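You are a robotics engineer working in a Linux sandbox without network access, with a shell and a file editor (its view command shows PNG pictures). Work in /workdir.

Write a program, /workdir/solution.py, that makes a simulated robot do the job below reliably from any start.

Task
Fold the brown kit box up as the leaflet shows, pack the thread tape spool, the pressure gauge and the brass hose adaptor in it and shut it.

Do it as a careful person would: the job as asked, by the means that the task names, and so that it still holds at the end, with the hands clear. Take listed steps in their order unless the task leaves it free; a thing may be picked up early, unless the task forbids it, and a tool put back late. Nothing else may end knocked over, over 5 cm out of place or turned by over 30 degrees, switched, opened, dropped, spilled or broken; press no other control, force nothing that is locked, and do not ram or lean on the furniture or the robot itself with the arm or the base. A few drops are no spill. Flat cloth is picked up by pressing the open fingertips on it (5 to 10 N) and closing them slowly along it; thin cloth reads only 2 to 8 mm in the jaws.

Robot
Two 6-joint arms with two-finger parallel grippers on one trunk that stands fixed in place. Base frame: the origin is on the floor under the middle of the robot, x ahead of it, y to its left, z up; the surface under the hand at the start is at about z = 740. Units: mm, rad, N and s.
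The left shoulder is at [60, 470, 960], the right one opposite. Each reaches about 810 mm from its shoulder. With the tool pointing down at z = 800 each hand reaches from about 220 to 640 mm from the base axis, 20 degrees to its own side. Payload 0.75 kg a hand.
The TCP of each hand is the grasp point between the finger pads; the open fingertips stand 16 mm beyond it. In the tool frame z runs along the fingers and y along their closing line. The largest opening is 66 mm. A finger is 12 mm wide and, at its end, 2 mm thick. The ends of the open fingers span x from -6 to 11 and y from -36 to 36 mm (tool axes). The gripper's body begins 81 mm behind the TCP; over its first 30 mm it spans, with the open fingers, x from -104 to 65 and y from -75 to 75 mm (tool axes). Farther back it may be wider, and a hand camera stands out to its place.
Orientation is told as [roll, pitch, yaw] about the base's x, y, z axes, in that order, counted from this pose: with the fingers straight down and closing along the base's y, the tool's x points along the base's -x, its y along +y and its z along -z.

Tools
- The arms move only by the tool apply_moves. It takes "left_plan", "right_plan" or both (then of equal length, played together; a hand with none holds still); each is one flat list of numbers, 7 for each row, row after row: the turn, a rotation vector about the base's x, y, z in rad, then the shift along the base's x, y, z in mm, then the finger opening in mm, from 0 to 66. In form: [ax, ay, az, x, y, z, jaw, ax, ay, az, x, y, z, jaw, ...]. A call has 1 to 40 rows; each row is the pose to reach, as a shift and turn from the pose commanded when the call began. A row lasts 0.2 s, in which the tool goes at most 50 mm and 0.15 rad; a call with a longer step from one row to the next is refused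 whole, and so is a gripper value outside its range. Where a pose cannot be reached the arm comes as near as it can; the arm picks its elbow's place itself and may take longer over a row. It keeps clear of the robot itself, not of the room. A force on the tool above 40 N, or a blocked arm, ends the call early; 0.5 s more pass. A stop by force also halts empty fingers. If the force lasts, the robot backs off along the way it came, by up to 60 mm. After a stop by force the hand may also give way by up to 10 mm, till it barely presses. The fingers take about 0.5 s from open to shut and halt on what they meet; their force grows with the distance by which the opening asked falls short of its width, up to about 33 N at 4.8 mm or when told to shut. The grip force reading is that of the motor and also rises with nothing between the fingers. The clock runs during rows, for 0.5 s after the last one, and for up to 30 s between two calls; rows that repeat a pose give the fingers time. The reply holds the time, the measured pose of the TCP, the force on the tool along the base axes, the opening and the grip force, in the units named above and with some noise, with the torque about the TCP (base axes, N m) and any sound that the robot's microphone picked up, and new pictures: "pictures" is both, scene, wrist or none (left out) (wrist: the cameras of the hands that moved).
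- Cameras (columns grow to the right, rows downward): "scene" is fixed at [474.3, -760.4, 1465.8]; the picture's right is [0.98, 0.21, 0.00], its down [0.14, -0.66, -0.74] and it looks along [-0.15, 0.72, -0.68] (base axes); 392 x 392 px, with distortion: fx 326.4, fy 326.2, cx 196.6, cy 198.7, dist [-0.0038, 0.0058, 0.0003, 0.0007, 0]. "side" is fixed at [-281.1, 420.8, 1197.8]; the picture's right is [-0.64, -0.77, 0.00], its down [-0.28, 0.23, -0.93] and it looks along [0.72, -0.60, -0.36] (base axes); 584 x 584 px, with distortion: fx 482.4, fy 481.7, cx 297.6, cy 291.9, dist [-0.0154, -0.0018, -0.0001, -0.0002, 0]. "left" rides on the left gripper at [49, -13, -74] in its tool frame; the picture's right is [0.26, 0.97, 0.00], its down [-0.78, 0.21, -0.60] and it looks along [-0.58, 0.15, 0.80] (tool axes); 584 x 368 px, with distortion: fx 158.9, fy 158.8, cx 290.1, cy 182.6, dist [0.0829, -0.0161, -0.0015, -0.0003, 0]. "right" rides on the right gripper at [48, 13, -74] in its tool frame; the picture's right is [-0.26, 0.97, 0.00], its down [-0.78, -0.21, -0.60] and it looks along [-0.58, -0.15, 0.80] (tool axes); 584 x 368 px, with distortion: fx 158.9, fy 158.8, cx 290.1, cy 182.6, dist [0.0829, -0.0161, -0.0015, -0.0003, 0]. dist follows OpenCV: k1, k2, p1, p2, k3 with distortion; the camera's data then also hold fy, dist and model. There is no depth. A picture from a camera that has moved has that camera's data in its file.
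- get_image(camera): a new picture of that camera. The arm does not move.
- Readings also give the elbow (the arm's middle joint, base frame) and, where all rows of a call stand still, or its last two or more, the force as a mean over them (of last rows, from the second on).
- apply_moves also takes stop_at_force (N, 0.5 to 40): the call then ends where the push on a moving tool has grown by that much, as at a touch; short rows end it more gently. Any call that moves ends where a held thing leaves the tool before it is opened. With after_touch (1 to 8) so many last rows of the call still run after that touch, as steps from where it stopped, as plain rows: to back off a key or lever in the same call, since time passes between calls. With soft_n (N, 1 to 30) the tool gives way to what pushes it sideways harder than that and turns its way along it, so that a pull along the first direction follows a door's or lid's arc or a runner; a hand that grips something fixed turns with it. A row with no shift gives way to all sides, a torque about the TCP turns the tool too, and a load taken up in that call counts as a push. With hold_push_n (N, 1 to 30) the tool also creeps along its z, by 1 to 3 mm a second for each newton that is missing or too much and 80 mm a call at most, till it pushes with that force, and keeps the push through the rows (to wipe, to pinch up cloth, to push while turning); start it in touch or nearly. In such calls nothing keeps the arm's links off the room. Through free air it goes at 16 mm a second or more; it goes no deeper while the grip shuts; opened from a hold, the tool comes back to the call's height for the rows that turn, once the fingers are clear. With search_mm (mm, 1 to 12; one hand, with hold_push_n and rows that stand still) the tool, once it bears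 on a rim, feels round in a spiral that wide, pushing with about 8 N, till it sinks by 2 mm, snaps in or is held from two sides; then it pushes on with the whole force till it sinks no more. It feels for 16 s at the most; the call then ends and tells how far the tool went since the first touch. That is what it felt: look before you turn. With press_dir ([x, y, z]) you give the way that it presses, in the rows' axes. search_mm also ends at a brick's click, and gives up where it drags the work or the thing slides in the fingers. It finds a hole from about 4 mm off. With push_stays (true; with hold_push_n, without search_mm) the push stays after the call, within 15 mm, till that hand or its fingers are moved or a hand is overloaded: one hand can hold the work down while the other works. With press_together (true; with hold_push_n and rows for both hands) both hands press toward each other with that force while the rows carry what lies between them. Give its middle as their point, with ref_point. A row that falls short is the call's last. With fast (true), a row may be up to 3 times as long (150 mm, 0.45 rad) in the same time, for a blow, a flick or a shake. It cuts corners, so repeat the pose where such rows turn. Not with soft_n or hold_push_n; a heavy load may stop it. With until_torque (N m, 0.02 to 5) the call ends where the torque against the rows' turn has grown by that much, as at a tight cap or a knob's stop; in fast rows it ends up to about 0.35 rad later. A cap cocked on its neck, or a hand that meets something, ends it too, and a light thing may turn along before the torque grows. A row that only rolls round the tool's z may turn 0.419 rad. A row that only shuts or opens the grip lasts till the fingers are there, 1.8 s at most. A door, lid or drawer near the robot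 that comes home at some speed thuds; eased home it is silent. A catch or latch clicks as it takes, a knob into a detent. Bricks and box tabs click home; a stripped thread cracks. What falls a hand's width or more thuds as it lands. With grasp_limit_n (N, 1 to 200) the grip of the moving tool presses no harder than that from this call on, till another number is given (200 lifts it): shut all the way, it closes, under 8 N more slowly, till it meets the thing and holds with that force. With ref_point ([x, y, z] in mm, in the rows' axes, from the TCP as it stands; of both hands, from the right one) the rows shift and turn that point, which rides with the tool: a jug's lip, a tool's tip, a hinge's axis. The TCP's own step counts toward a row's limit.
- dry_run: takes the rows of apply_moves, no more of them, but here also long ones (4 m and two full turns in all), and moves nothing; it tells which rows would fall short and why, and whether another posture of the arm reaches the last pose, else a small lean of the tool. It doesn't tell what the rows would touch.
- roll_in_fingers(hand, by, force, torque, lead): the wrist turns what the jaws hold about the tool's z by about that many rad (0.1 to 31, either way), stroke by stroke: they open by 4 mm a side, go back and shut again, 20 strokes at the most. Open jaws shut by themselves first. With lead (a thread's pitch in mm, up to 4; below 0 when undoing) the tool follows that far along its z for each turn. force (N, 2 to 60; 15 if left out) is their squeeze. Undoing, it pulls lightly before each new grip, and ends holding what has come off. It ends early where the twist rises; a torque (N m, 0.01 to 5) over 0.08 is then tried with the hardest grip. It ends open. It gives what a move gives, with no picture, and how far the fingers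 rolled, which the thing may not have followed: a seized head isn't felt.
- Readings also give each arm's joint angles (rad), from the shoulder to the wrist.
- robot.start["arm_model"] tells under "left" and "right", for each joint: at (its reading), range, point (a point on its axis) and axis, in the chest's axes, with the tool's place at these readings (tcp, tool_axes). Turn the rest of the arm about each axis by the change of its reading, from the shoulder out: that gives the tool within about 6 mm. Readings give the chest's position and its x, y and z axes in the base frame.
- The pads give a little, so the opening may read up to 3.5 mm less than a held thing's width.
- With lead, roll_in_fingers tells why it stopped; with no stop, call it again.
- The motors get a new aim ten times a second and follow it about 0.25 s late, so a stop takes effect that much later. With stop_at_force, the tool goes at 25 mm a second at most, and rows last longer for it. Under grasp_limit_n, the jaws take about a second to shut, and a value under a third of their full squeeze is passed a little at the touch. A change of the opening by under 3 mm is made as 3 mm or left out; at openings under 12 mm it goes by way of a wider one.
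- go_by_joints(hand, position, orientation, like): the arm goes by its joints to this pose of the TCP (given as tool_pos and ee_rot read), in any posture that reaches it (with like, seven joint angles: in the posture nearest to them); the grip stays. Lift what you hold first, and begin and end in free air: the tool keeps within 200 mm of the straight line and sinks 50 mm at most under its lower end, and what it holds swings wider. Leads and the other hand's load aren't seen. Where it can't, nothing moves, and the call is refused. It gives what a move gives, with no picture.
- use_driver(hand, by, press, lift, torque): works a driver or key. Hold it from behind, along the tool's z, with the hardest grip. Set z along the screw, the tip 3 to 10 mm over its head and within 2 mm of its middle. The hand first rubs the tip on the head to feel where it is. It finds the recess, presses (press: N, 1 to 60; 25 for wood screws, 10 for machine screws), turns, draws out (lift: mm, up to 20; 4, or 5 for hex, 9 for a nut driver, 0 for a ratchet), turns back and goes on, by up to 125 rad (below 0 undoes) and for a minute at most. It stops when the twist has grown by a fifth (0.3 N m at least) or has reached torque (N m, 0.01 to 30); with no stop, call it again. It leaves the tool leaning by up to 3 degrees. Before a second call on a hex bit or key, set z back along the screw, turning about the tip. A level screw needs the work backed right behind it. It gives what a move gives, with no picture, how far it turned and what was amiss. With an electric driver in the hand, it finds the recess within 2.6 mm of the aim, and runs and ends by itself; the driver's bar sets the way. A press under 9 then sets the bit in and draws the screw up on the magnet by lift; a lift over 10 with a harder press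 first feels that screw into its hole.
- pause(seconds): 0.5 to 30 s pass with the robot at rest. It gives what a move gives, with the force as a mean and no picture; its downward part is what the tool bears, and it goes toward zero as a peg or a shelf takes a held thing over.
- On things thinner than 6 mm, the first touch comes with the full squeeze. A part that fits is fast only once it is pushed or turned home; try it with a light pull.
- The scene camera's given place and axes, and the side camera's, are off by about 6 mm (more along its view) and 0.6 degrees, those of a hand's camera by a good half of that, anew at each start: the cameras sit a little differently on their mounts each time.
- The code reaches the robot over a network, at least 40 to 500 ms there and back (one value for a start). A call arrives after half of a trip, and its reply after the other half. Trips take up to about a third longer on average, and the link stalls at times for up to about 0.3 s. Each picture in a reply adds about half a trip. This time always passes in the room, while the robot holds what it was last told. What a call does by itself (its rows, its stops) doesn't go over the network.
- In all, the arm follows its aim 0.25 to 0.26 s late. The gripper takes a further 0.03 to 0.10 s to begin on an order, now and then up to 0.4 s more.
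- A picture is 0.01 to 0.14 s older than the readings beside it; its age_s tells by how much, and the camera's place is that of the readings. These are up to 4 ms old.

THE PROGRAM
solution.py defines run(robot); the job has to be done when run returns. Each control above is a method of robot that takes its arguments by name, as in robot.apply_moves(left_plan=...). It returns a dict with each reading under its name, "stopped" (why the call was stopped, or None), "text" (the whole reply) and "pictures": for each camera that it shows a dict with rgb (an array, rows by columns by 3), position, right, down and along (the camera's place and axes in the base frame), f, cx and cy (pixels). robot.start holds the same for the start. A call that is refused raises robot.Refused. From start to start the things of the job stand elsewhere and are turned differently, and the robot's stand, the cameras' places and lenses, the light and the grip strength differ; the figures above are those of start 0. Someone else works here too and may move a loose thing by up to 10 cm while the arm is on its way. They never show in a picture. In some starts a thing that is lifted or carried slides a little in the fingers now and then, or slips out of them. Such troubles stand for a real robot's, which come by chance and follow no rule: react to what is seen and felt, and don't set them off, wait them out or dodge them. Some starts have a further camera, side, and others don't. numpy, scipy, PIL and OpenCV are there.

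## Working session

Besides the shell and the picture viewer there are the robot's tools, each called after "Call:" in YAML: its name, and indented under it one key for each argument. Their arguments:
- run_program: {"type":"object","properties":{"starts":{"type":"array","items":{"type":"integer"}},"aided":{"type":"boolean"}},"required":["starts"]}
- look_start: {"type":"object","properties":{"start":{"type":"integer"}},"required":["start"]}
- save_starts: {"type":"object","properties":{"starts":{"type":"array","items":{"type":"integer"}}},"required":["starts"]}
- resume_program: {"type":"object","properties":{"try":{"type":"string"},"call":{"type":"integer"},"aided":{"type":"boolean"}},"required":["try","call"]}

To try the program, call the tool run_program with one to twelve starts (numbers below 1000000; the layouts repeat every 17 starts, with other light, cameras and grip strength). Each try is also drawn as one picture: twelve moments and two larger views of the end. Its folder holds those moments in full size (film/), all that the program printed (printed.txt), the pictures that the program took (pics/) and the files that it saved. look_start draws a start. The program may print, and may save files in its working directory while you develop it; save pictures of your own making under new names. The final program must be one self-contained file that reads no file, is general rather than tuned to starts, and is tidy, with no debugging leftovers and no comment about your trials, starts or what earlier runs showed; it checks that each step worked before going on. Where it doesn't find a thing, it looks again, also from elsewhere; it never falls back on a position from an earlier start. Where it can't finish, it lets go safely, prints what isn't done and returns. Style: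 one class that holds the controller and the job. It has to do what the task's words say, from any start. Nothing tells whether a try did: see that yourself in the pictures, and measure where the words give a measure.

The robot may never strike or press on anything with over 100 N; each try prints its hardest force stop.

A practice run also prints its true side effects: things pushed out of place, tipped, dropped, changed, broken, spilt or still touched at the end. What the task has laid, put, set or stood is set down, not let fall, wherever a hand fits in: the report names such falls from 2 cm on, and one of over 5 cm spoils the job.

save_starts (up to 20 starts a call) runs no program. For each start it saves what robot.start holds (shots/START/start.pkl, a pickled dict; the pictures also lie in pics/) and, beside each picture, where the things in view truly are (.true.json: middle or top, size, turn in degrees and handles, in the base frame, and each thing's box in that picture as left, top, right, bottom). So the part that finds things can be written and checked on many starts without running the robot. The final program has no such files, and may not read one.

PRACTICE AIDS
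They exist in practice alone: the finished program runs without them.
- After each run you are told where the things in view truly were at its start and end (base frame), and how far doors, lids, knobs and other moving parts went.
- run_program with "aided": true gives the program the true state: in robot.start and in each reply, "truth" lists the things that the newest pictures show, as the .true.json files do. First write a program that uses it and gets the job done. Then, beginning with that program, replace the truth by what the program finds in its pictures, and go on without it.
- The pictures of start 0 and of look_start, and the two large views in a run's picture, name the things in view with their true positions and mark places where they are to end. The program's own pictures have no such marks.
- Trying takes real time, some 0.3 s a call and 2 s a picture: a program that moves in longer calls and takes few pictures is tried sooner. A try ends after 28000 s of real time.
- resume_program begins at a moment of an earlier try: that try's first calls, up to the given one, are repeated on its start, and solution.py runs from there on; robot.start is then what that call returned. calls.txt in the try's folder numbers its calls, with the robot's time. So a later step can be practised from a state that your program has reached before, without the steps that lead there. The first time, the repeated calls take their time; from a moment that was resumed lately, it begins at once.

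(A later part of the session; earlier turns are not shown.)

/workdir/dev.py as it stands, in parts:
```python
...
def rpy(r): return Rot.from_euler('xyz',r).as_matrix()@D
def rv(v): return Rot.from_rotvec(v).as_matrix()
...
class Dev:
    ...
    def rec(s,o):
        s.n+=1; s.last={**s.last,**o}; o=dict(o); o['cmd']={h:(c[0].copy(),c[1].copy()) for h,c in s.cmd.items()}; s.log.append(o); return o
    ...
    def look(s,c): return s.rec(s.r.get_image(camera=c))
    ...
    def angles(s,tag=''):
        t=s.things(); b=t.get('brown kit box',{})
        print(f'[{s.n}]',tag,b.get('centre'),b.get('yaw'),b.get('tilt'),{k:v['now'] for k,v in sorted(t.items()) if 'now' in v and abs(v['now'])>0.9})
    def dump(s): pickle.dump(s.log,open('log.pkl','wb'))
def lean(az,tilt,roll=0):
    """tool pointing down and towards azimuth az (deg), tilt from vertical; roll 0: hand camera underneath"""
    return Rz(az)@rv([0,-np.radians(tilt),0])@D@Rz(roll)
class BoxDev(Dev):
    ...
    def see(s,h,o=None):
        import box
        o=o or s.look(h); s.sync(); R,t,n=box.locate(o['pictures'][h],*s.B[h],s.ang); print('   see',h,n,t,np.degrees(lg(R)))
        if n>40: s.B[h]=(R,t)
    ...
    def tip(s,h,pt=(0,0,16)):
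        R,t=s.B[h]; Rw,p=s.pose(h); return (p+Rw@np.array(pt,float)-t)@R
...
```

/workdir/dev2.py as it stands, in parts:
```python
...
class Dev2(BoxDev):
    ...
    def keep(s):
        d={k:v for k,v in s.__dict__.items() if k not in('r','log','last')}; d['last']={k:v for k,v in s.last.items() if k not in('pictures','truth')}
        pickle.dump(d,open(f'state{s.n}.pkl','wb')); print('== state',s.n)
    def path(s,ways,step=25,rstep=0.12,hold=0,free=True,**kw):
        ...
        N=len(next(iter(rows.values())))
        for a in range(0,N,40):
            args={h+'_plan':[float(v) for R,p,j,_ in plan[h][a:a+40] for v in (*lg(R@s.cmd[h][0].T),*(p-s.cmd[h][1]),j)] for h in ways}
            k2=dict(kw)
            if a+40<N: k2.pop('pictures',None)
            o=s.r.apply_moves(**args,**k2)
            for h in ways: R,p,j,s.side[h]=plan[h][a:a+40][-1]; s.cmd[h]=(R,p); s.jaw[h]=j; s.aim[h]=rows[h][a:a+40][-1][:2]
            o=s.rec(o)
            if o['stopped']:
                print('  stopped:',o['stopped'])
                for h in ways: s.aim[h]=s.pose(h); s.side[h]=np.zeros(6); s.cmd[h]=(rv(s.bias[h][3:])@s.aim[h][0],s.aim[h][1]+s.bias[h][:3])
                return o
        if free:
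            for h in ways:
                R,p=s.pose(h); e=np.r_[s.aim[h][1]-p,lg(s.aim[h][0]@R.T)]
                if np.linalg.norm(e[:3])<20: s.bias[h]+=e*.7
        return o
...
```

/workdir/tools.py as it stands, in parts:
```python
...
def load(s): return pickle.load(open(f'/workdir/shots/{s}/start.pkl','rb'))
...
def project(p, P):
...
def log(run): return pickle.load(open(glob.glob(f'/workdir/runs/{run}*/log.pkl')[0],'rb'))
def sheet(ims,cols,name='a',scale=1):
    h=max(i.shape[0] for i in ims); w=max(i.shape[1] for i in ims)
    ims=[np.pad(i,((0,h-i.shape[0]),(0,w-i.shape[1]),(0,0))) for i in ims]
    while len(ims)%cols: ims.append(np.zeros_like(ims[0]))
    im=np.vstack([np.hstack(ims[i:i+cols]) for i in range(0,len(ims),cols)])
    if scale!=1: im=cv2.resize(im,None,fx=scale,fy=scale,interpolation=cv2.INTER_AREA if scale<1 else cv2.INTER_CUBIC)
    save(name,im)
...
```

View /workdir/v/a.png

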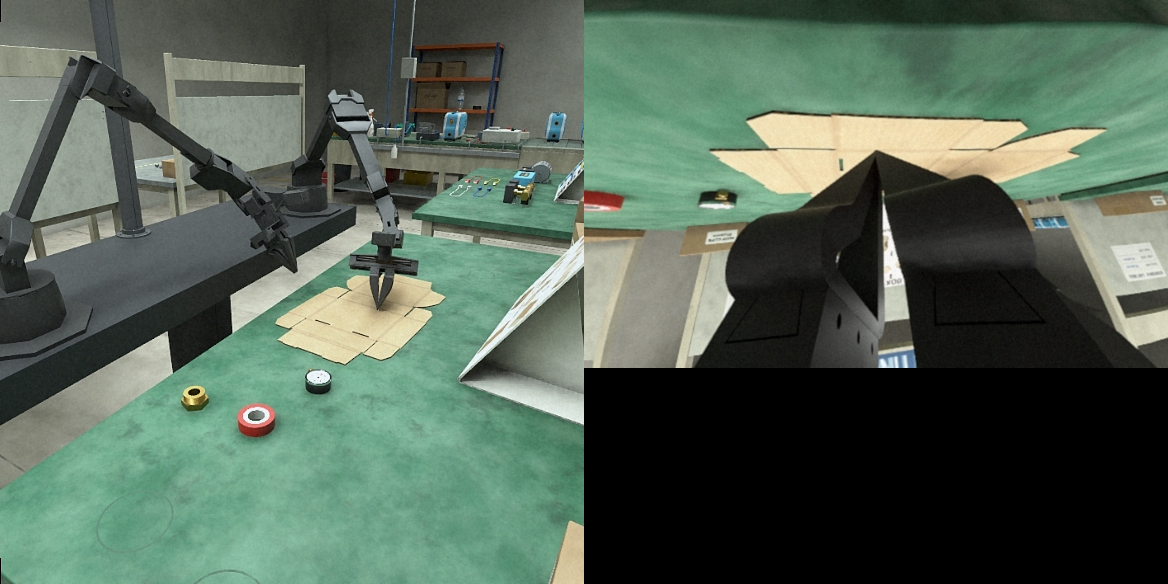

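```bash
cd /workdir; python3 - <<'E'
s=open('dev2.py').read()
s=s.replace("""            if o['stopped']:
                print('  stopped:',o['stopped'])""","""            short=[l for l in o['text'].split('\\n') if 'out of reach' in l]
            if o['stopped'] or short:
                print('  stopped:',o['stopped'],short)""")
open('dev2.py','w').write(s)
E
cat > solution.py <<'E'
import sys,os; sys.path.insert(0,'/workdir')
from dev2 import *
def run(robot):
    d=Dev2(robot)
    try:
        RL=lean(-70,35); RR=lean(0,15,-90); pt=(0,-20,16)
        print(RR@np.array(pt))
        if (RR@np.array(pt))[0]>0: pt=(0,20,16)
        d.to('right',lean(60,0),[-130,-200,200])
        d.to('left',RL,[30,50,80],0,step=40); d.see('left'); d.to('left',RL,[30,50,20]); d.to('left',RL,[30,50,-4],step=10,free=False)
        to=lambda p,**k:d.to('right',RR,p,40,pt=pt,**k)
        to([[-140,-100,100],[-142,-30,50]],step=40); d.see('right')
        to([-142,-30,15]); d.see('right'); to([-142,-30,-4],step=5,free=False); z=d.tip('right',pt)[2]; d.keep()
        to([-142,-30,z-.5],step=5,free=False)
        to([-127,-30,z-.5],step=4,free=False); d.look('side'); d.angles('edge')
        for a in (10,20,35):
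            to([-81.5-46*np.cos(np.radians(a)),-30,51*np.sin(np.radians(a))+z],step=4,free=False); d.look('side'); d.angles(a)
        for x in (-95,-75,-55,-40):
            to([x,-30,28],step=8,free=False); d.look('side'); d.angles(x)
            if x>-80: to([-120,-30,28],step=15,hold=3); d.look('side'); d.angles('released')
        d.rec(robot.pause(seconds=10)); d.look('side'); d.angles('later')
    finally: d.dump()
E
```

```text
(no output)
```

Call:
run_program:
  starts: [9]
  aided: true

```text
start 9: the program ran to its end; ended at 53 s after 35 calls; force stops 0; side effects: kit box is still touched; picture: runs/006_start9/film.png
truly, at the start (base frame, mm): brown kit box middle [432.0, 16.0, 741.0], turned -5.0 degrees; thread tape spool middle [454.0, -380.0, 749.0], turned 156.0 degrees; brown kit box inside top [432.0, 17.0, 743.0], turned -5.0 degrees; pressure gauge middle [481.0, -247.0, 750.0], turned -133.0 degrees; brass hose adaptor middle [342.0, -387.0, 751.0], turned -171.0 degrees; brown kit box left side middle [325.0, 26.0, 741.0], turned to -0.0 degrees (shut 90.0, open 0.0); brown kit box left front ear middle [317.0, -66.0, 741.0], turned to -0.0 degrees (shut 90.0, open 0.0); brown kit box left back ear middle [334.0, 117.0, 741.0], turned to 0.0 degrees (shut 90.0, open 0.0); brown kit box front wall middle [423.0, -76.0, 741.0], turned to -0.0 degrees (shut 90.0, open 0.0); brown kit box inner wall middle [418.0, -133.0, 741.0], turned to -0.0 degrees (shut 90.0, open 0.0); brown kit box back wall middle [441.0, 108.0, 741.0], turned to -0.0 degrees (shut 90.0, open 0.0); brown kit box wall top middle [421.0, -105.0, 741.0], turned to -0.0 degrees (shut 90.0, open 0.0); brown kit box left lid wing middle [354.0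, 206.0, 741.0], turned to 0.0 degrees (shut 90.0, open 0.0); brown kit box lid middle [449.0, 194.0, 741.0], turned to -0.0 degrees (shut 90.0, open 0.0); brown kit box right side middle [539.0, 6.0, 741.0], turned to -0.0 degrees (shut 90.0, open 0.0); brown kit box right front ear middle [530.0, -86.0, 741.0], turned to -0.0 degrees (shut 90.0, open 0.0)
truly, at the end (base frame, mm): brown kit box middle [438.0, 10.0, 741.0], turned -5.0 degrees; thread tape spool middle [454.0, -380.0, 749.0], turned 156.0 degrees; brown kit box inside top [438.0, 12.0, 743.0], turned -5.0 degrees; pressure gauge middle [481.0, -247.0, 750.0], turned -133.0 degrees; brass hose adaptor middle [342.0, -387.0, 751.0], turned -171.0 degrees; brown kit box back wall middle [446.0, 102.0, 741.0], turned to 0.1 degrees (shut 90.0, open 0.0); brown kit box left side middle [331.0, 20.0, 742.0], turned to 0.1 degrees (shut 90.0, open 0.0); brown kit box left front ear middle [323.0, -72.0, 742.0], turned to -0.0 degrees (shut 90.0, open 0.0); brown kit box right back ear middle [553.0, 92.0, 742.0], turned to 0.1 degrees (shut 90.0, open 0.0); brown kit box right side middle [545.0, 0.0, 742.0], turned to 0.1 degrees (shut 90.0, open 0.0); brown kit box lid middle [455.0, 189.0, 742.0], turned to -0.1 degrees (shut 90.0, open 0.0); brown kit box left back ear middle [340.0, 112.0, 742.0], turned to 0.0 degrees (shut 90.0, open 0.0); brown kit box front wall middle [429.0, -82.0, 742.0], turned to -0.0 degrees (shut 90.0, open 0.0); brown kit box right lid wing middle [550.0, 183.0, 742.0], turned to 0.0 degrees (shut 90.0, open 0.0); brown kit box wall top middle [427.0, -110.0, 742.0], turned to -0.0 degrees (shut 90.0, open 0.0); brown kit box inner wall middle [424.0, -139.0, 742.0],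 turned to -0.0 degrees (shut 90.0, open 0.0)
truly, parts that move: brown kit box left side turns from 90 (shut) to 0 (open) degrees: -0 at the start, -0 to 0.1 on the way, 0.1 at the end; brown kit box left front ear turns from 90 (shut) to 0 (open) degrees: -0 at the start, -0 to -0 on the way, -0 at the end; brown kit box left back ear turns from 90 (shut) to 0 (open) degrees: 0 at the start, 0 to 0 on the way, 0 at the end; brown kit box front wall turns from 90 (shut) to 0 (open) degrees: -0 at the start, -0 to -0 on the way, -0 at the end; brown kit box inner wall turns from 90 (shut) to 0 (open) degrees: -0 at the start, -0 to -0 on the way, -0 at the end; brown kit box back wall turns from 90 (shut) to 0 (open) degrees: -0 at the start, -0 to 0.1 on the way, 0.1 at the end; brown kit box wall top turns from 90 (shut) to 0 (open) degrees: -0 at the start, -0 to -0 on the way, -0 at the end; brown kit box left lid wing turns from 90 (shut) to 0 (open) degrees: 0 at the start, 0 to 0 on the way, -0 at the end
[ 23.5  -0.  -10.3]
[1] right want [-130 -200  200] tip [-130.6 -200.3  197.9] F [-3.6 -4.8 -1.8] jaw 66.0
[2] left want [30 50 80] tip [26.5 56.5 78.3] F [-7.1  3.8  2.1] jaw 0.0
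   see left 143 [435.6  21.3 748.3] [-1.6  0.4 -4.6]
[4] left want [30 50 20] tip [26.7 49.5 21.1] F [ 2.  -1.4  2.5] jaw 0.0
[5] left want [30 50 -4] tip [31.9 46.9  4.8] F [-8.   3.8 10.8] jaw 0.0
[6] right want [-142  -30   50] tip [-143.1  -36.4   44.3] F [-2.3 -8.   1.5] jaw 40.0
   see right 211 [428.3  11.5 745. ] [ 1.9  0.6 -7.3]
[8] right want [-142  -30   15] tip [-142.6  -30.3   13.5] F [-0.2  1.   2. ] jaw 40.0
   see right 202 [428.6  10.8 744.9] [ 1.8  0.6 -7.3]
[10] right want [-142  -30   -4] tip [-142.1  -28.5   -2.4] F [-0.7  1.6  2.5] jaw 40.0
== state 10
[11] right want [-142.   -30.    -2.9] tip [-142.2  -30.8   -2.4] F [-0.2 -0.5  0.2] jaw 40.0
[12] right want [-127.   -30.    -2.9] tip [-127.8  -30.9   -3.1] F [-3.  -8.8  2.3] jaw 40.0
[13] edge [437.0, 11.0, 741.0] -5.0 0 {}
[14] right want [-126.8  -30.     6.4] tip [-126.3  -33.     1.6] F [ 0.8  1.4 -5.3] jaw 40.0
[15] 10 [437.0, 11.0, 741.0] -5.0 0 {}
[16] right want [-124.7  -30.    15. ] tip [-123.3  -31.3   11.4] F [-0.1  1.8 -3.7] jaw 40.0
[17] 20 [437.0, 11.0, 741.0] -5.0 0 {}
[18] right want [-119.2  -30.    26.8] tip [-118.7  -31.    22.5] F [ 0.3  0.3 -4.3] jaw 40.0
[19] 35 [437.0, 11.0, 741.0] -5.0 0 {}
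[20] right want [-95 -30  28] tip [-94.4 -31.2  27.4] F [-3.8 -8.3  2. ] jaw 40.0
[21] -95 [437.0, 11.0, 741.0] -5.0 0 {}
[22] right want [-75 -30  28] tip [-74.8 -30.4  27.9] F [-4.3 -9.4  1.5] jaw 40.0
[23] -75 [437.0, 11.0, 741.0] -5.0 0 {}
[24] right want [-120  -30   28] tip [-120.4  -31.3   23. ] F [ 3.4 10.1 -3.4] jaw 40.0
[25] released [437.0, 11.0, 741.0] -5.0 0 {}
[26] right want [-55 -30  28] tip [-53.4 -30.   30.1] F [-4.1 -8.8  2.1] jaw 40.0
[27] -55 [437.0, 11.0, 741.0] -5.0 0 {}
[28] right want [-120  -30   28] tip [-118.1  -30.6   25.9] F [ 2.4  8.5 -3.8] jaw 40.0
[29] released [437.0, 11.0, 741.0] -5.0 0 {}
[30] right want [-40 -30  28] tip [-40.1 -28.7  31.5] F [-5.4 -9.5  1.7] jaw 40.0
[31] -40 [438.0, 11.0, 741.0] -5.0 0 {}
[32] right want [-120  -30   28] tip [-119.2  -31.    28.8] F [ 3.2  9.6 -3.7] jaw 40.0
[33] released [438.0, 11.0, 741.0] -5.0 0 {}
[35] later [438.0, 10.0, 741.0] -5.0 0 {}
```

```bash
cd /workdir; python3 -c "
from tools import *
L=log('006')
z=lambda i:cv2.resize(L[i]['pictures']['side']['rgb'][220:370,230:430],None,fx=3,fy=3,interpolation=cv2.INTER_CUBIC)
sheet([z(13),z(15),L[9]['pictures']['right']['rgb'],L[7]['pictures']['right']['rgb']],2)
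"
```

```text
(no output)
```

View /workdir/v/a.png

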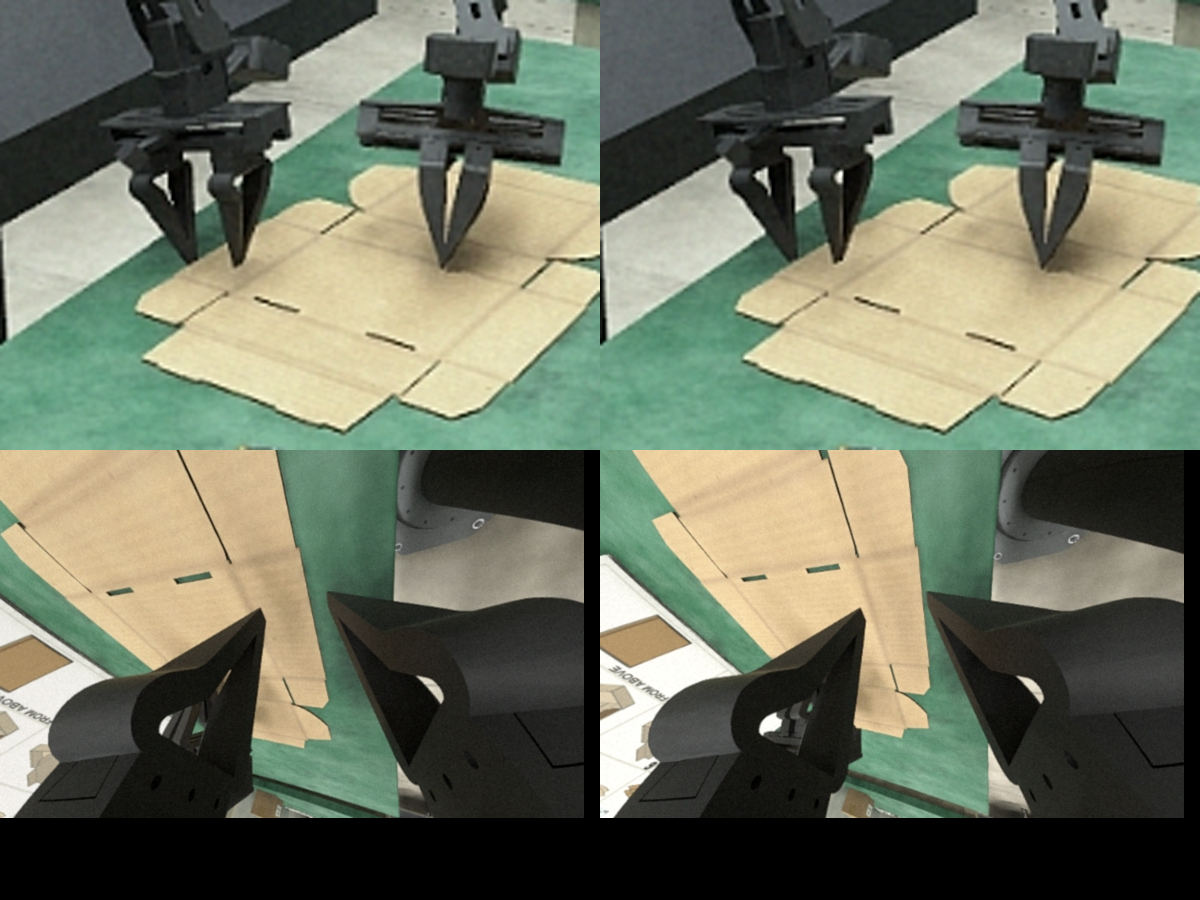

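```bash
cd /workdir; python3 -c "
from tools import *
from dev import *
ims=[]
for s in (9,7,12):
  st=load(s)
  for h in ('left','right'):
    p=st['pictures'][h]; R=rpy(st[h+'_ee_rot']); t=np.array(st[h+'_tool_pos'])
    print(s,h,(p['position']-t)@R,(np.array([p['right'],p['along']])@R*100).ravel(),p['f'],p['cx'],p['cy'],p['dist']*100,p['rgb'].shape)
    im=(255*(p['rgb'][110:250,170:410]/255.)**.55).astype(np.uint8); k=3.5
    im=cv2.resize(im,None,fx=k,fy=k,interpolation=cv2.INTER_CUBIC)
    for x in (-6,6):
      for y in (-33,33):
        u,v=project(p,t+R@[x,y,16]); cv2.circle(im,(int((u-169.5)*k),int((v-109.5)*k)),3,(255,0,0),-1)
    ims.append(im)
sheet(ims,2)
"
```

```text
9 left [ 47.5 -12.4 -73.5] [ 25.6  96.7   0.1 -57.6  15.1  80.3] 158.9 290.1 182.6 [ 8.3 -1.6 -0.1 -0.   0. ] (368, 584, 3)
9 right [ 49.2  11.6 -73.8] [-25.7  96.6  -0.  -57.8 -15.4  80.2] 158.9 290.1 182.6 [ 8.3 -1.6 -0.1 -0.   0. ] (368, 584, 3)
7 left [ 49.3 -13.2 -73.2] [ 25.6  96.7  -0.1 -57.6  15.3  80.3] 158.9 290.1 182.6 [ 8.3 -1.6 -0.1 -0.   0. ] (368, 584, 3)
7 right [ 48.   13.9 -73.9] [-25.5  96.7  -0.1 -57.7 -15.1  80.3] 158.9 290.1 182.6 [ 8.3 -1.6 -0.1 -0.   0. ] (368, 584, 3)
12 left [ 48.7 -12.7 -73.9] [ 25.7  96.6   0.  -57.6  15.3  80.3] 158.9 290.1 182.6 [ 8.3 -1.6 -0.1 -0.   0. ] (368, 584, 3)
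12 right [ 47.4  12.6 -74. ] [-25.6  96.7   0.1 -57.7 -15.4  80.2] 158.9 290.1 182.6 [ 8.3 -1.6 -0.1 -0.   0. ] (368, 584, 3)
```

View /workdir/v/a.png

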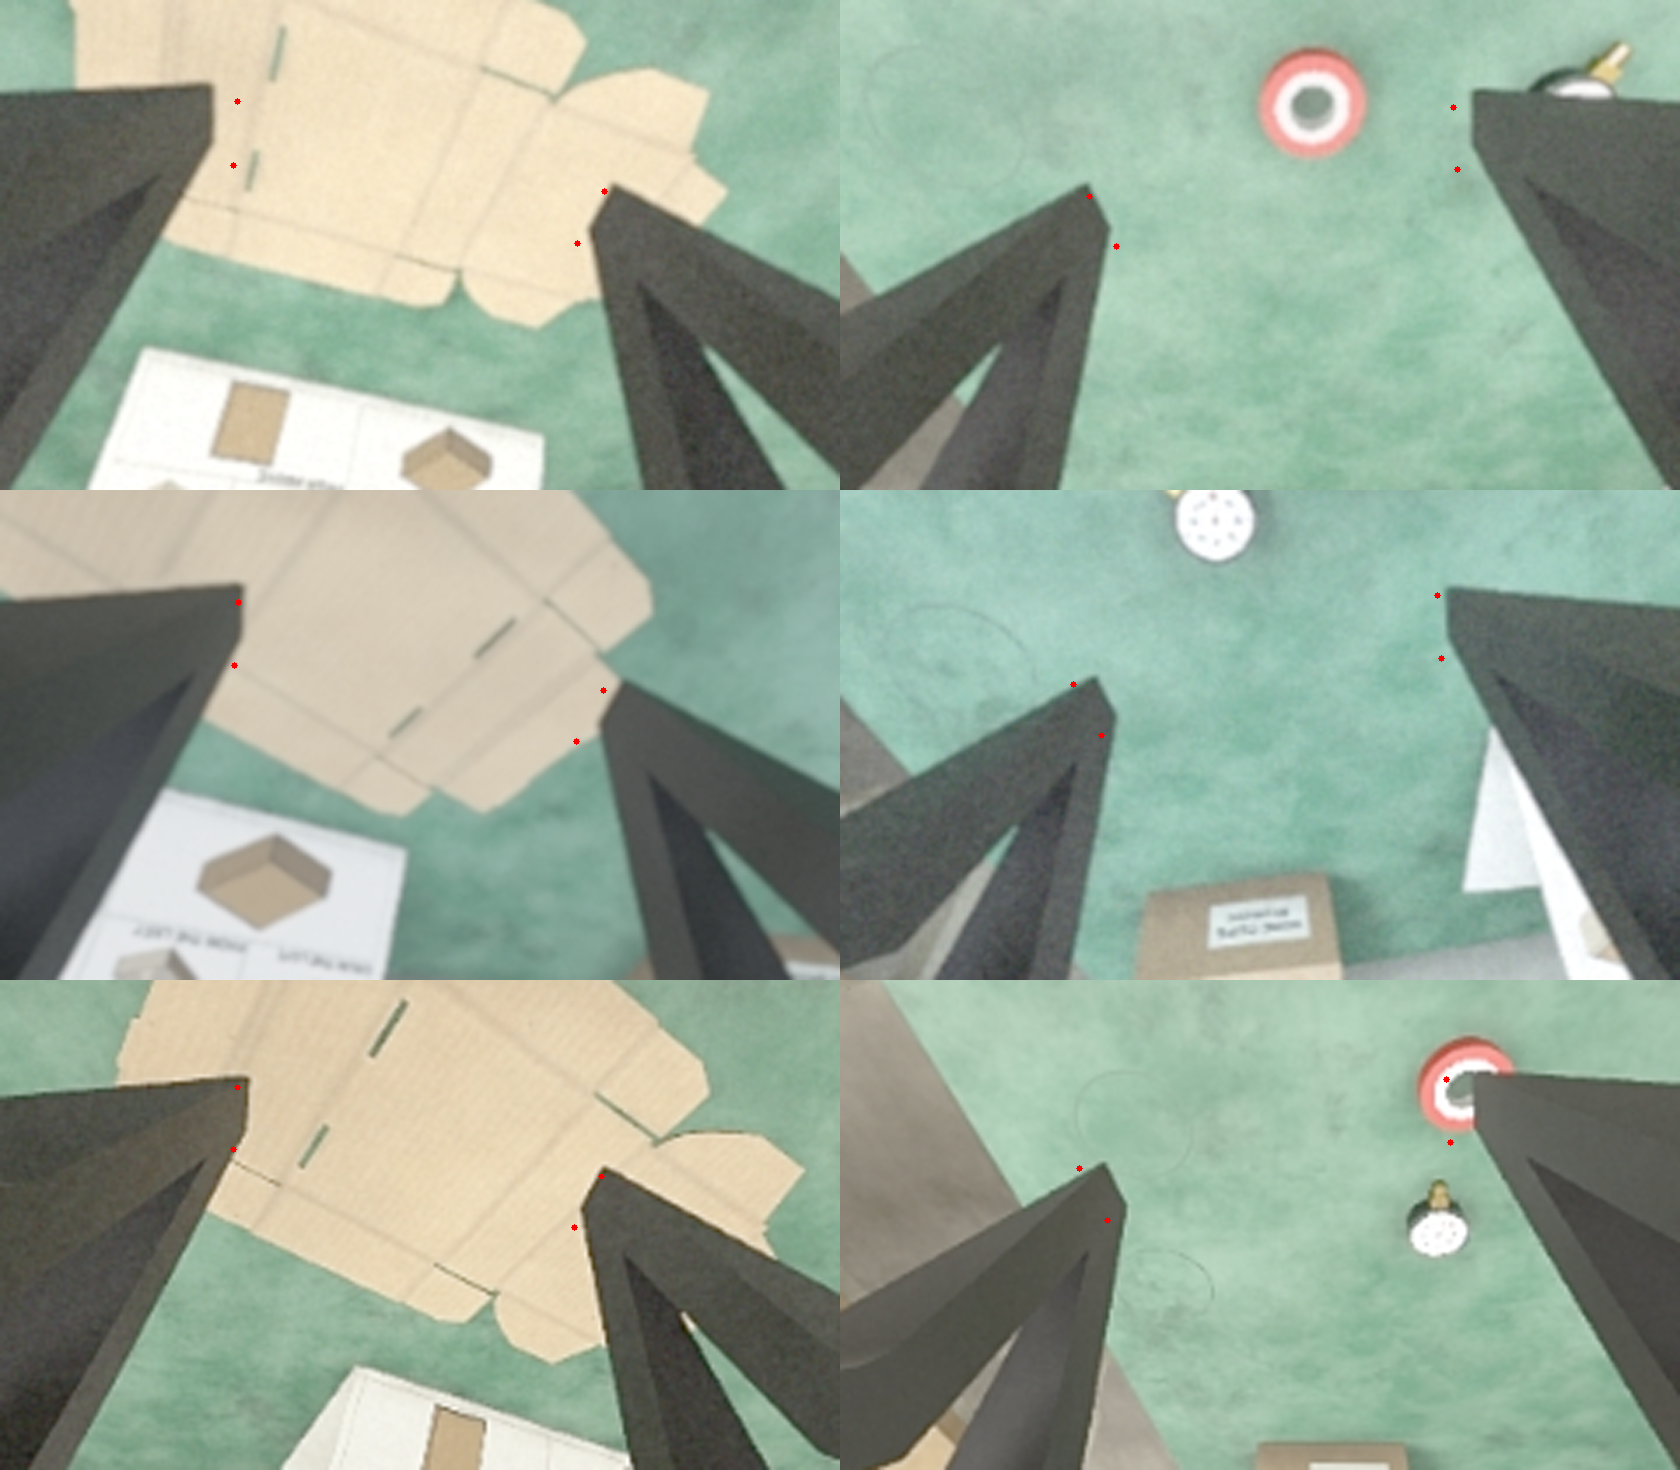

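```bash
cd /workdir; cat > fitfinger.py <<'E'
from tools import *
from dev import *
from scipy.optimize import least_squares
obs=[]
for s in range(17):
  st=load(s)
  for h in ('left','right'): obs.append((s,h,st))
for i in (7,9): obs.append((9,'right',log('006')[i]))
def toolcam(st,h):
    p=dict(st['pictures'][h]); R=rpy(st[h+'_ee_rot']); t=np.array(st[h+'_tool_pos'])
    p['position']=(p['position']-t)@R
    for k in('right','down','along'): p[k]=p[k]@R
    return p
pics=[toolcam(st,h) for s,h,st in obs]; op=[st[h+'_opening']/2 for s,h,st in obs]
mi=[list(range(34))[i] if i<34 else 19 for i in range(len(obs))]
v0=np.array([7.5,1,16, -1.5,0,16, 13,12, -8,0.]) # A, B, A2(x,y at z=-14), B2
def lines(v,o):
    A,B=v[:3],v[3:6]; A2=np.r_[v[6:8],-14]; B2=np.r_[v[8:10],-14]
    P=[];T=[];O=[]; c=(A+B+A2+B2)/4
    for a,b,ts in ((A,B,np.linspace(.2,.8,6)),(A,A2,np.linspace(.08,1,14)),(B,B2,np.linspace(.08,1,14))):
        for t in ts: P.append(a+(b-a)*t); T.append((b-a)/np.linalg.norm(b-a)); O.append(c)
    P,T,O=map(np.array,(P,T,O)); P=P+[0,o,0]; O=O+[0,o,0]; m=np.array([1,-1,1])
    return np.r_[P,P*m],np.r_[T,T*m],np.r_[O,O*m]
def cam(p,x):
    R=np.array([p['right'],p['down'],p['along']])@rv(x[:3]).T
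    q=dict(p); q['right'],q['down'],q['along']=R; q['position']=p['position']+x[3:]; return q
def meas(q,v,o,rng):
    P,T,O=lines(v,o); uv=project(q,P); t=project(q,P+T)-uv; n=np.c_[-t[:,1],t[:,0]]; n/=np.linalg.norm(n,axis=1)[:,None]
    n*=np.sign(((uv-project(q,O))*n).sum(1))[:,None]
    s=np.arange(-rng-1.5,rng+1.51,.5); g=(uv[:,None]+n[:,None]*s[None,:,None]).astype(np.float32)
    pr=cv2.remap(q['rgb'].astype(np.float32).mean(2),g[...,0],g[...,1],cv2.INTER_LINEAR)
    gr=(pr[:,4:]-pr[:,:-4])[:,1:-1]; sc=gr*(pr[:,:-6]<65); k=np.clip(sc.argmax(1),1,sc.shape[1]-2); i=np.arange(len(k)); good=sc[i,k]>20
    a,b,c=gr[i,k-1],gr[i,k],gr[i,k+1]; d=np.clip((a-c)/(2*(a-2*b+c)-1e-6),-1,1)
    return uv+n*(s[3:-3][k]+d*.5)[:,None],n,good
X=np.zeros((34,6)); v=v0.copy()
from scipy.sparse import lil_matrix
for rng in (22,14,8,4,2):
    M=[meas(cam(p,X[mi[j]]),v,op[j],rng) for j,p in enumerate(pics)]
    def f(z):
        v=z[:10]; X=z[10:].reshape(-1,6); r=[]; c={}
        for j,p in enumerate(pics):
            m,n,g=M[j]
            if op[j] not in c: c[op[j]]=lines(v,op[j])[0]
            r.append(((project(cam(p,X[mi[j]]),c[op[j]])-m)*n).sum(1)*g)
        r=np.concatenate(r); sg=max(.4,rng/6); r=np.sign(r)*np.sqrt(np.log1p((r/sg)**2))
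        return np.r_[r*.7,(X/[.004,.004,.004,2,2,2]).ravel()]
    S=lil_matrix((68*len(pics)+204,214)); S[:,:10]=1
    for j in range(len(pics)): S[68*j:68*j+68,10+6*mi[j]:16+6*mi[j]]=1
    for k in range(204): S[68*len(pics)+k,10+k]=1
    r=least_squares(f,np.r_[v,X.ravel()],jac_sparsity=S,x_scale=np.r_[[1]*10,[.003,.003,.003,1,1,1]*34],max_nfev=25); v=r.x[:10]; X=r.x[10:].reshape(-1,6)
    print(rng,np.round(v,2).tolist(),np.median(abs(r.fun[:68*len(pics)])))
print(np.degrees(X[:,:3]).std(0).round(2).tolist(),X[:,3:].std(0),X[:,3:].mean(0)); print(X[18:20,3:],np.degrees(X[18:20,:3]))
print(np.array([p['position']*[1,(-1)**j,1] for j,p in enumerate(pics[:34])]).mean(0))
E
time python3 fitfinger.py
```

```text
Traceback (most recent call last):
  File "/workdir/fitfinger.py", line 14, in <module>
    pics=[toolcam(st,h) for s,h,st in obs]; op=[st[h+'_opening']/2 for s,h,st in obs]
          ~~~~~~~^^^^^^
  File "/workdir/fitfinger.py", line 10, in toolcam
    p=dict(st['pictures'][h]); R=rpy(st[h+'_ee_rot']); t=np.array(st[h+'_tool_pos'])
                                     ~~^^^^^^^^^^^^^
KeyError: 'right_ee_rot'

real	0m1.207s
user	0m0.670s
sys	0m0.298s
```

```bash
cd /workdir; sed -i "s/for i in (7,9): obs.append((9,'right',log('006')\[i\]))/for i in (7,9): obs.append((9,'right',{**log('006')[i-1],**log('006')[i]}))/" fitfinger.py; time python3 fitfinger.py; python3 -c "
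from tools import *
print(log('006')[7].keys())"
```

```text
22 [9.43, 0.54, 15.69, -0.18, -0.2, 13.71, 15.05, 13.61, -10.5, 2.5] 0.09082170497485745
14 [9.92, -0.1, 14.5, 0.52, -0.69, 12.91, 15.2, 13.71, -9.41, 2.08] 0.08308610870220372
8 [10.13, -0.3, 14.0, 0.68, -0.81, 12.7, 15.31, 13.32, -9.15, 1.91] 0.09040329145506674
4 [8.12, 1.39, 18.66, -1.91, 0.91, 17.46, 14.42, 16.38, -13.22, 3.96] 0.11193017727501671
2 [7.51, 1.9, 20.05, -2.7, 1.43, 18.92, 14.39, 16.53, -14.28, 4.51] 0.15246667385428714
[0.12, 0.08, 0.18] [3.2 2.2 4. ] [0.  0.2 0. ]
[[-1.   1.6  4.3]
 [ 1.5 -2.7 -2.5]] [[-0.   0.1  0.1]
 [ 0.3 -0.  -0.6]]
[ 48.5 -13.  -73.7]
dict_keys(['stopped', 'text', 'taken', 'truth', 'pictures', 'cmd'])
real	0m7.617s
user	0m6.836s
sys	0m0.120s
```

```bash
cd /workdir; cat > solution.py <<'E'
import sys,os; sys.path.insert(0,'/workdir')
from dev2 import *
def run(robot):
    d=Dev2(robot)
    try:
        d.path({'left':[(lean(-50,0),[370,200,850],66)],'right':[(lean(50,0),[370,-200,850],66)]},hold=2,pictures='wrist')
        for j in (45,25,12,0): d.path({h:[(None,None,j)] for h in H},hold=4,pictures='wrist')
        d.path({'left':[(lean(-50,0),[330,330,950],66)]})
        d.B['right']=d.B['left']
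        RR=lean(0,15,-90); pt=(0,-20,16)
        d.to('right',lean(60,0),[-100,-100,150],40)
        d.see('right')
        for R,p in ((lean(60,0),[-40,-30]),(lean(60,25),[-40,-30]),(lean(60,25,90),[-40,-30]),(lean(0,15,-90),[-40,-30])):
            d.to('right',R,[*p,60],0,pictures='wrist'); d.see('right',d.last); d.to('right',R,[*p,15]); d.to('right',R,[*p,-7],step=5,free=False,pictures='wrist'); d.see('right',d.last); print(d.tip('right')); d.to('right',R,[*p,40])
    finally: d.dump()
E
```

```text
(no output)
```

Call:
run_program:
  starts: [9,2]
  aided: true

```text
start 9: the program ran to its end; ended at 46 s after 24 calls; force stops 0; side effects: none; picture: runs/007_start9/film.png
truly, at the start (base frame, mm): brown kit box middle [432.0, 16.0, 741.0], turned -5.0 degrees; thread tape spool middle [454.0, -380.0, 749.0], turned 156.0 degrees; brown kit box inside top [432.0, 17.0, 743.0], turned -5.0 degrees; pressure gauge middle [481.0, -247.0, 750.0], turned -133.0 degrees; brass hose adaptor middle [342.0, -387.0, 751.0], turned -171.0 degrees; brown kit box left side middle [325.0, 26.0, 741.0], turned to -0.0 degrees (shut 90.0, open 0.0); brown kit box left front ear middle [317.0, -66.0, 741.0], turned to -0.0 degrees (shut 90.0, open 0.0); brown kit box left back ear middle [334.0, 117.0, 741.0], turned to 0.0 degrees (shut 90.0, open 0.0); brown kit box front wall middle [423.0, -76.0, 741.0], turned to -0.0 degrees (shut 90.0, open 0.0); brown kit box inner wall middle [418.0, -133.0, 741.0], turned to -0.0 degrees (shut 90.0, open 0.0); brown kit box back wall middle [441.0, 108.0, 741.0], turned to -0.0 degrees (shut 90.0, open 0.0); brown kit box wall top middle [421.0, -105.0, 741.0], turned to -0.0 degrees (shut 90.0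, open 0.0); brown kit box left lid wing middle [354.0, 206.0, 741.0], turned to 0.0 degrees (shut 90.0, open 0.0); brown kit box lid middle [449.0, 194.0, 741.0], turned to -0.0 degrees (shut 90.0, open 0.0); brown kit box right side middle [539.0, 6.0, 741.0], turned to -0.0 degrees (shut 90.0, open 0.0); brown kit box right front ear middle [530.0, -86.0, 741.0], turned to -0.0 degrees (shut 90.0, open 0.0)
truly, at the end (base frame, mm): brown kit box middle [439.0, 26.0, 742.0], turned -5.0 degrees; thread tape spool middle [454.0, -380.0, 749.0], turned 156.0 degrees; brown kit box inside top [439.0, 28.0, 743.0], turned -5.0 degrees; pressure gauge middle [481.0, -247.0, 750.0], turned -133.0 degrees; brass hose adaptor middle [342.0, -387.0, 751.0], turned -171.0 degrees; brown kit box left side middle [332.0, 36.0, 742.0], turned to 0.0 degrees (shut 90.0, open 0.0); brown kit box front wall middle [430.0, -65.0, 742.0], turned to 0.0 degrees (shut 90.0, open 0.0); brown kit box left front ear middle [323.0, -56.0, 742.0], turned to 0.0 degrees (shut 90.0, open 0.0); brown kit box wall top middle [427.0, -94.0, 742.0], turned to -0.0 degrees (shut 90.0, open 0.0); brown kit box inner wall middle [425.0, -123.0, 742.0], turned to -0.0 degrees (shut 90.0, open 0.0); brown kit box back wall middle [447.0, 118.0, 742.0], turned to -0.0 degrees (shut 90.0, open 0.0); brown kit box left back ear middle [341.0, 128.0, 742.0], turned to 0.0 degrees (shut 90.0, open 0.0); brown kit box right side middle [545.0, 16.0, 742.0], turned to 0.0 degrees (shut 90.0, open 0.0); brown kit box right front ear middle [536.0, -76.0, 742.0], turned to 0.0 degrees (shut 90.0, open 0.0); brown kit box right back ear middle [554.0, 108.0, 742.0], turned to 0.1 degrees (shut 90.0, open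 0.0); brown kit box lid middle [455.0, 205.0, 742.0], turned to 0.0 degrees (shut 90.0, open 0.0)
truly, parts that move: brown kit box left side turns from 90 (shut) to 0 (open) degrees: -0 at the start, -0 to -0 on the way, 0 at the end; brown kit box left front ear turns from 90 (shut) to 0 (open) degrees: -0 at the start, -0 to -0 on the way, 0 at the end; brown kit box left back ear turns from 90 (shut) to 0 (open) degrees: 0 at the start, 0 to 0 on the way, 0 at the end; brown kit box front wall turns from 90 (shut) to 0 (open) degrees: -0 at the start, -0 to -0 on the way, 0 at the end; brown kit box inner wall turns from 90 (shut) to 0 (open) degrees: -0 at the start, -0 to -0 on the way, -0 at the end; brown kit box back wall turns from 90 (shut) to 0 (open) degrees: -0 at the start, -0 to -0 on the way, -0 at the end; brown kit box wall top turns from 90 (shut) to 0 (open) degrees: -0 at the start, -0 to -0 on the way, -0 at the end; brown kit box left lid wing turns from 90 (shut) to 0 (open) degrees: 0 at the start, 0 to 0 on the way, 0 at the end
[7] right want [-100 -100  150] tip [-100.4 -100.1  150.5] F [-3.2 -7.7 -1.3] jaw 40.0
   see right 204 [430.4  17.8 748. ] [ 1.6  0.3 -7.5]
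[9] right want [-40 -30  60] tip [-40.8 -34.6  56.9] F [-5.8 -8.9  1.5] jaw 0.0
   see right 152 [428.7  18.7 745.9] [ 1.7  0.  -7.7]
[10] right want [-40 -30  15] tip [-40.6 -29.2  15.1] F [1.  1.  2.5] jaw 0.0
[11] right want [-40 -30  -7] tip [-40.2 -27.8  -1.1] F [-0.3  0.6  5. ] jaw 0.0
   see right 125 [430.1  20.4 746. ] [ 1.4  0.3 -7.6]
[-41.5 -29.6  -1.4]
[12] right want [-40 -30  40] tip [-40.7 -29.2  33.7] F [ 0.2  1.4 -4.5] jaw 0.0
[13] right want [-40 -30  60] tip [-38.  -30.9  61. ] F [ 4.7  7.2 -4. ] jaw 0.0
   see right 136 [429.2  22.2 747.5] [ 2.2  0.6 -7.4]
[14] right want [-40 -30  15] tip [-39.8 -30.6  20.7] F [-0.  -0.6  2.9] jaw 0.0
[15] right want [-40 -30  -7] tip [-38.2 -26.2   3.3] F [-4.6 -8.1 11.1] jaw 0.0
   see right 115 [432.5  25.  747.2] [ 1.9  0.7 -7.3]
[-41.1 -29.3   3.5]
[16] right want [-40 -30  40] tip [-38.8 -32.   35.8] F [-0.4  0.6 -4.4] jaw 0.0
[17] right want [-40 -30  60] tip [-37.8 -30.3  59.2] F [ 2.3  2.1 -3.8] jaw 0.0
   see right 115 [436.1  28.3 750.1] [ 2.3  0.2 -7. ]
[18] right want [-40 -30  15] tip [-38.  -28.3  22.3] F [-0.9 -2.6  2.5] jaw 0.0
[19] right want [-40 -30  -7] tip [-40.  -28.5  -2.5] F [-4.  -6.4  5.9] jaw 0.0
   see right 104 [436.3  26.8 749.1] [ 2.3  0.1 -6.8]
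[-40.5 -26.9  -1.5]
[20] right want [-40 -30  40] tip [-44.  -30.8  34.1] F [ 2.9  6.8 -4.3] jaw 0.0
[21] right want [-40 -30  60] tip [-40.4 -28.9  62. ] F [-5.  -9.8  1.4] jaw 0.0
   see right 115 [430.8  27.3 745.4] [ 1.9 -0.1 -7.3]
[22] right want [-40 -30  15] tip [-40.6 -29.6  16.3] F [0.4 0.4 2.4] jaw 0.0
[23] right want [-40 -30  -7] tip [-38.8 -27.7   0.4] F [-4.2 -9.3  8. ] jaw 0.0
   see right 98 [431.6  27.9 744.9] [ 1.9 -0.  -7.3]
[-39.5 -28.5   0.8]
[24] right want [-40 -30  40] tip [-41.9 -30.8  35. ] F [-0.6  1.4 -4.1] jaw 0.0

start 2: the program ran to its end; ended at 43 s after 24 calls; force stops 0; side effects: none; picture: runs/007_start2/film.png
truly, at the start (base frame, mm): brown kit box middle [425.0, 62.0, 741.0], turned 22.0 degrees; thread tape spool middle [266.0, -309.0, 749.0], turned 54.0 degrees; brown kit box inside top [425.0, 64.0, 743.0], turned 22.0 degrees; pressure gauge middle [513.0, -219.0, 750.0], turned -68.0 degrees; brass hose adaptor middle [422.0, -228.0, 751.0], turned -55.0 degrees; brown kit box left back ear middle [291.0, 106.0, 741.0], turned to 0.0 degrees (shut 90.0, open 0.0); brown kit box left side middle [326.0, 21.0, 741.0], turned to -0.0 degrees (shut 90.0, open 0.0); brown kit box left lid wing middle [267.0, 194.0, 741.0], turned to 0.0 degrees (shut 90.0, open 0.0); brown kit box back wall middle [390.0, 148.0, 741.0], turned to -0.0 degrees (shut 90.0, open 0.0); brown kit box left front ear middle [362.0, -64.0, 741.0], turned to -0.0 degrees (shut 90.0, open 0.0); brown kit box lid middle [357.0, 228.0, 741.0], turned to -0.0 degrees (shut 90.0, open 0.0); brown kit box front wall middle [460.0, -23.0, 741.0], turned to -0.0 degrees (shut 90.0, open 0.0); brown kit box inner wall middle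 [482.0, -76.0, 741.0], turned to -0.0 degrees (shut 90.0, open 0.0); brown kit box wall top middle [471.0, -50.0, 741.0], turned to -0.0 degrees (shut 90.0, open 0.0); brown kit box lid flap middle [326.0, 304.0, 741.0], turned to 0.0 degrees (shut 90.0, open 0.0); brown kit box right back ear middle [489.0, 188.0, 741.0], turned to 0.0 degrees (shut 90.0, open 0.0)
truly, at the end (base frame, mm): brown kit box middle [434.0, 73.0, 741.0], turned 23.0 degrees; thread tape spool middle [266.0, -309.0, 749.0], turned 54.0 degrees; brown kit box inside top [433.0, 75.0, 743.0], turned 23.0 degrees; pressure gauge middle [513.0, -219.0, 750.0], turned -68.0 degrees; brass hose adaptor middle [422.0, -228.0, 751.0], turned -55.0 degrees; brown kit box left side middle [335.0, 31.0, 742.0], turned to 0.0 degrees (shut 90.0, open 0.0); brown kit box front wall middle [470.0, -11.0, 742.0], turned to 0.0 degrees (shut 90.0, open 0.0); brown kit box left front ear middle [372.0, -54.0, 742.0], turned to 0.0 degrees (shut 90.0, open 0.0); brown kit box wall top middle [482.0, -38.0, 742.0], turned to -0.0 degrees (shut 90.0, open 0.0); brown kit box inner wall middle [493.0, -64.0, 742.0], turned to -0.0 degrees (shut 90.0, open 0.0); brown kit box back wall middle [398.0, 158.0, 741.0], turned to -0.0 degrees (shut 90.0, open 0.0); brown kit box left back ear middle [300.0, 116.0, 742.0], turned to 0.0 degrees (shut 90.0, open 0.0); brown kit box right side middle [533.0, 116.0, 742.0], turned to 0.1 degrees (shut 90.0, open 0.0); brown kit box right front ear middle [569.0, 30.0, 742.0], turned to 0.0 degrees (shut 90.0, open 0.0); brown kit box right back ear middle [496.0, 200.0, 742.0], turned to 0.1 degrees (shut 90.0, open 0.0); brown kit box lid flap middle [331.0, 314.0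, 742.0], turned to 0.0 degrees (shut 90.0, open 0.0)
truly, parts that move: brown kit box left back ear turns from 90 (shut) to 0 (open) degrees: 0 at the start, 0 to 0 on the way, 0 at the end; brown kit box left side turns from 90 (shut) to 0 (open) degrees: -0 at the start, -0 to -0 on the way, 0 at the end; brown kit box left lid wing turns from 90 (shut) to 0 (open) degrees: 0 at the start, 0 to 0 on the way, 0 at the end; brown kit box back wall turns from 90 (shut) to 0 (open) degrees: -0 at the start, -0 to -0 on the way, -0 at the end; brown kit box left front ear turns from 90 (shut) to 0 (open) degrees: -0 at the start, -0 to -0 on the way, 0 at the end; brown kit box lid turns from 90 (shut) to 0 (open) degrees: -0 at the start, -0 to -0 on the way, -0 at the end; brown kit box front wall turns from 90 (shut) to 0 (open) degrees: -0 at the start, -0 to -0 on the way, 0 at the end; brown kit box inner wall turns from 90 (shut) to 0 (open) degrees: -0 at the start, -0 to -0 on the way, -0 at the end
[7] right want [-100 -100  150] tip [-103.9 -102.6  147. ] F [-8.2 -5.2 -1.1] jaw 40.0
   see right 201 [429.4  56.8 736.8] [-4.6 -2.4 28.8]
[9] right want [-40 -30  60] tip [-38.7 -30.8  53.8] F [6.1 3.  0. ] jaw 0.0
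   see right 160 [429.4  54.  730.2] [-5.5 -2.1 27.7]
  UNREACHABLE right [406.1  11.5 763.6] [ 1.   1.2  0.5 -0.1  1.5 -0.5]
[10] right want [-40 -30  15] tip [-42.5 -30.1  17.3] F [2.6 1.5 1.4] jaw 0.0
  UNREACHABLE right [407.3   9.7 741.7] [ 1.   1.3  0.5 -0.1  1.4 -0.5]
[11] right want [-40 -30  -7] tip [-39.9 -28.4   9.5] F [ 3.5  1.8 17. ] jaw 0.0
   see right 140 [430.1  69.3 739.8] [-4.5 -3.1 28.5]
[-48.3 -40.    0.2]
  UNREACHABLE right [405.2  27.4 796.9] [ 1.   1.3  0.2 -0.1  1.7 -0.6]
  stopped: None ['right hand out of reach, approached as far as the arm can: row 2 (row 2: joint 2 at its end (1 is at the shoulder); short by 11.0 mm and 0.0 rad)']
[12] right want [-40 -30  40] tip [-44.8 -38.4  11.9] F [-1.9 -1.2  1.7] jaw 0.0
[13] right want [-40 -30  60] tip [-44.8 -26.3  50.5] F [ 9.9  5.7 -2.9] jaw 0.0
   see right 145 [429.4  68.5 738. ] [-4.4 -4.  29.2]
[14] right want [-40 -30  15] tip [-41.9 -29.3  17.9] F [2.6 1.5 2.3] jaw 0.0
[15] right want [-40 -30  -7] tip [-36.8 -27.3   2.5] F [-5.5 -3.3  8.8] jaw 0.0
   see right 127 [424.3  75.2 734.8] [-4.7 -3.7 30.1]
[-36.1 -35.4   4.5]
[16] right want [-40 -30  40] tip [-43.4 -30.1  33.9] F [-1.5 -0.2 -3.9] jaw 0.0
[17] right want [-40 -30  60] tip [-37.7 -29.2  59.7] F [ 5.4  1.8 -4. ] jaw 0.0
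   see right 113 [427.9  69.6 735.3] [-4.7 -3.1 30. ]
[18] right want [-40 -30  15] tip [-41.2 -31.6  19. ] F [-1.  -1.   2.4] jaw 0.0
[19] right want [-40 -30  -7] tip [-37.2 -27.5   0.9] F [-7.2 -3.   6.7] jaw 0.0
   see right 100 [421.3  77.1 733.9] [-4.6 -2.7 31. ]
[-35.9 -36.7   1.2]
[20] right want [-40 -30  40] tip [-39.9 -28.7  36. ] F [-0.8  0.4 -3.7] jaw 0.0
[21] right want [-40 -30  60] tip [-37.9 -31.2  57.8] F [14.7  7.6 -2.9] jaw 0.0
   see right 119 [437.7  77.  743.5] [-4.7 -4.2 29.2]
[22] right want [-40 -30  15] tip [-38.2 -28.8  22.3] F [-3.5 -1.9  2.6] jaw 0.0
[23] right want [-40 -30  -7] tip [-39.2 -28.6   0.1] F [-11.7  -6.8   8. ] jaw 0.0
   see right 111 [433.2  81.7 742. ] [-4.9 -3.9 29.6]
[-37.8 -34.7   0.6]
[24] right want [-40 -30  40] tip [-41.9 -31.3  34. ] F [ 0.3  0.4 -3.8] jaw 0.0
```

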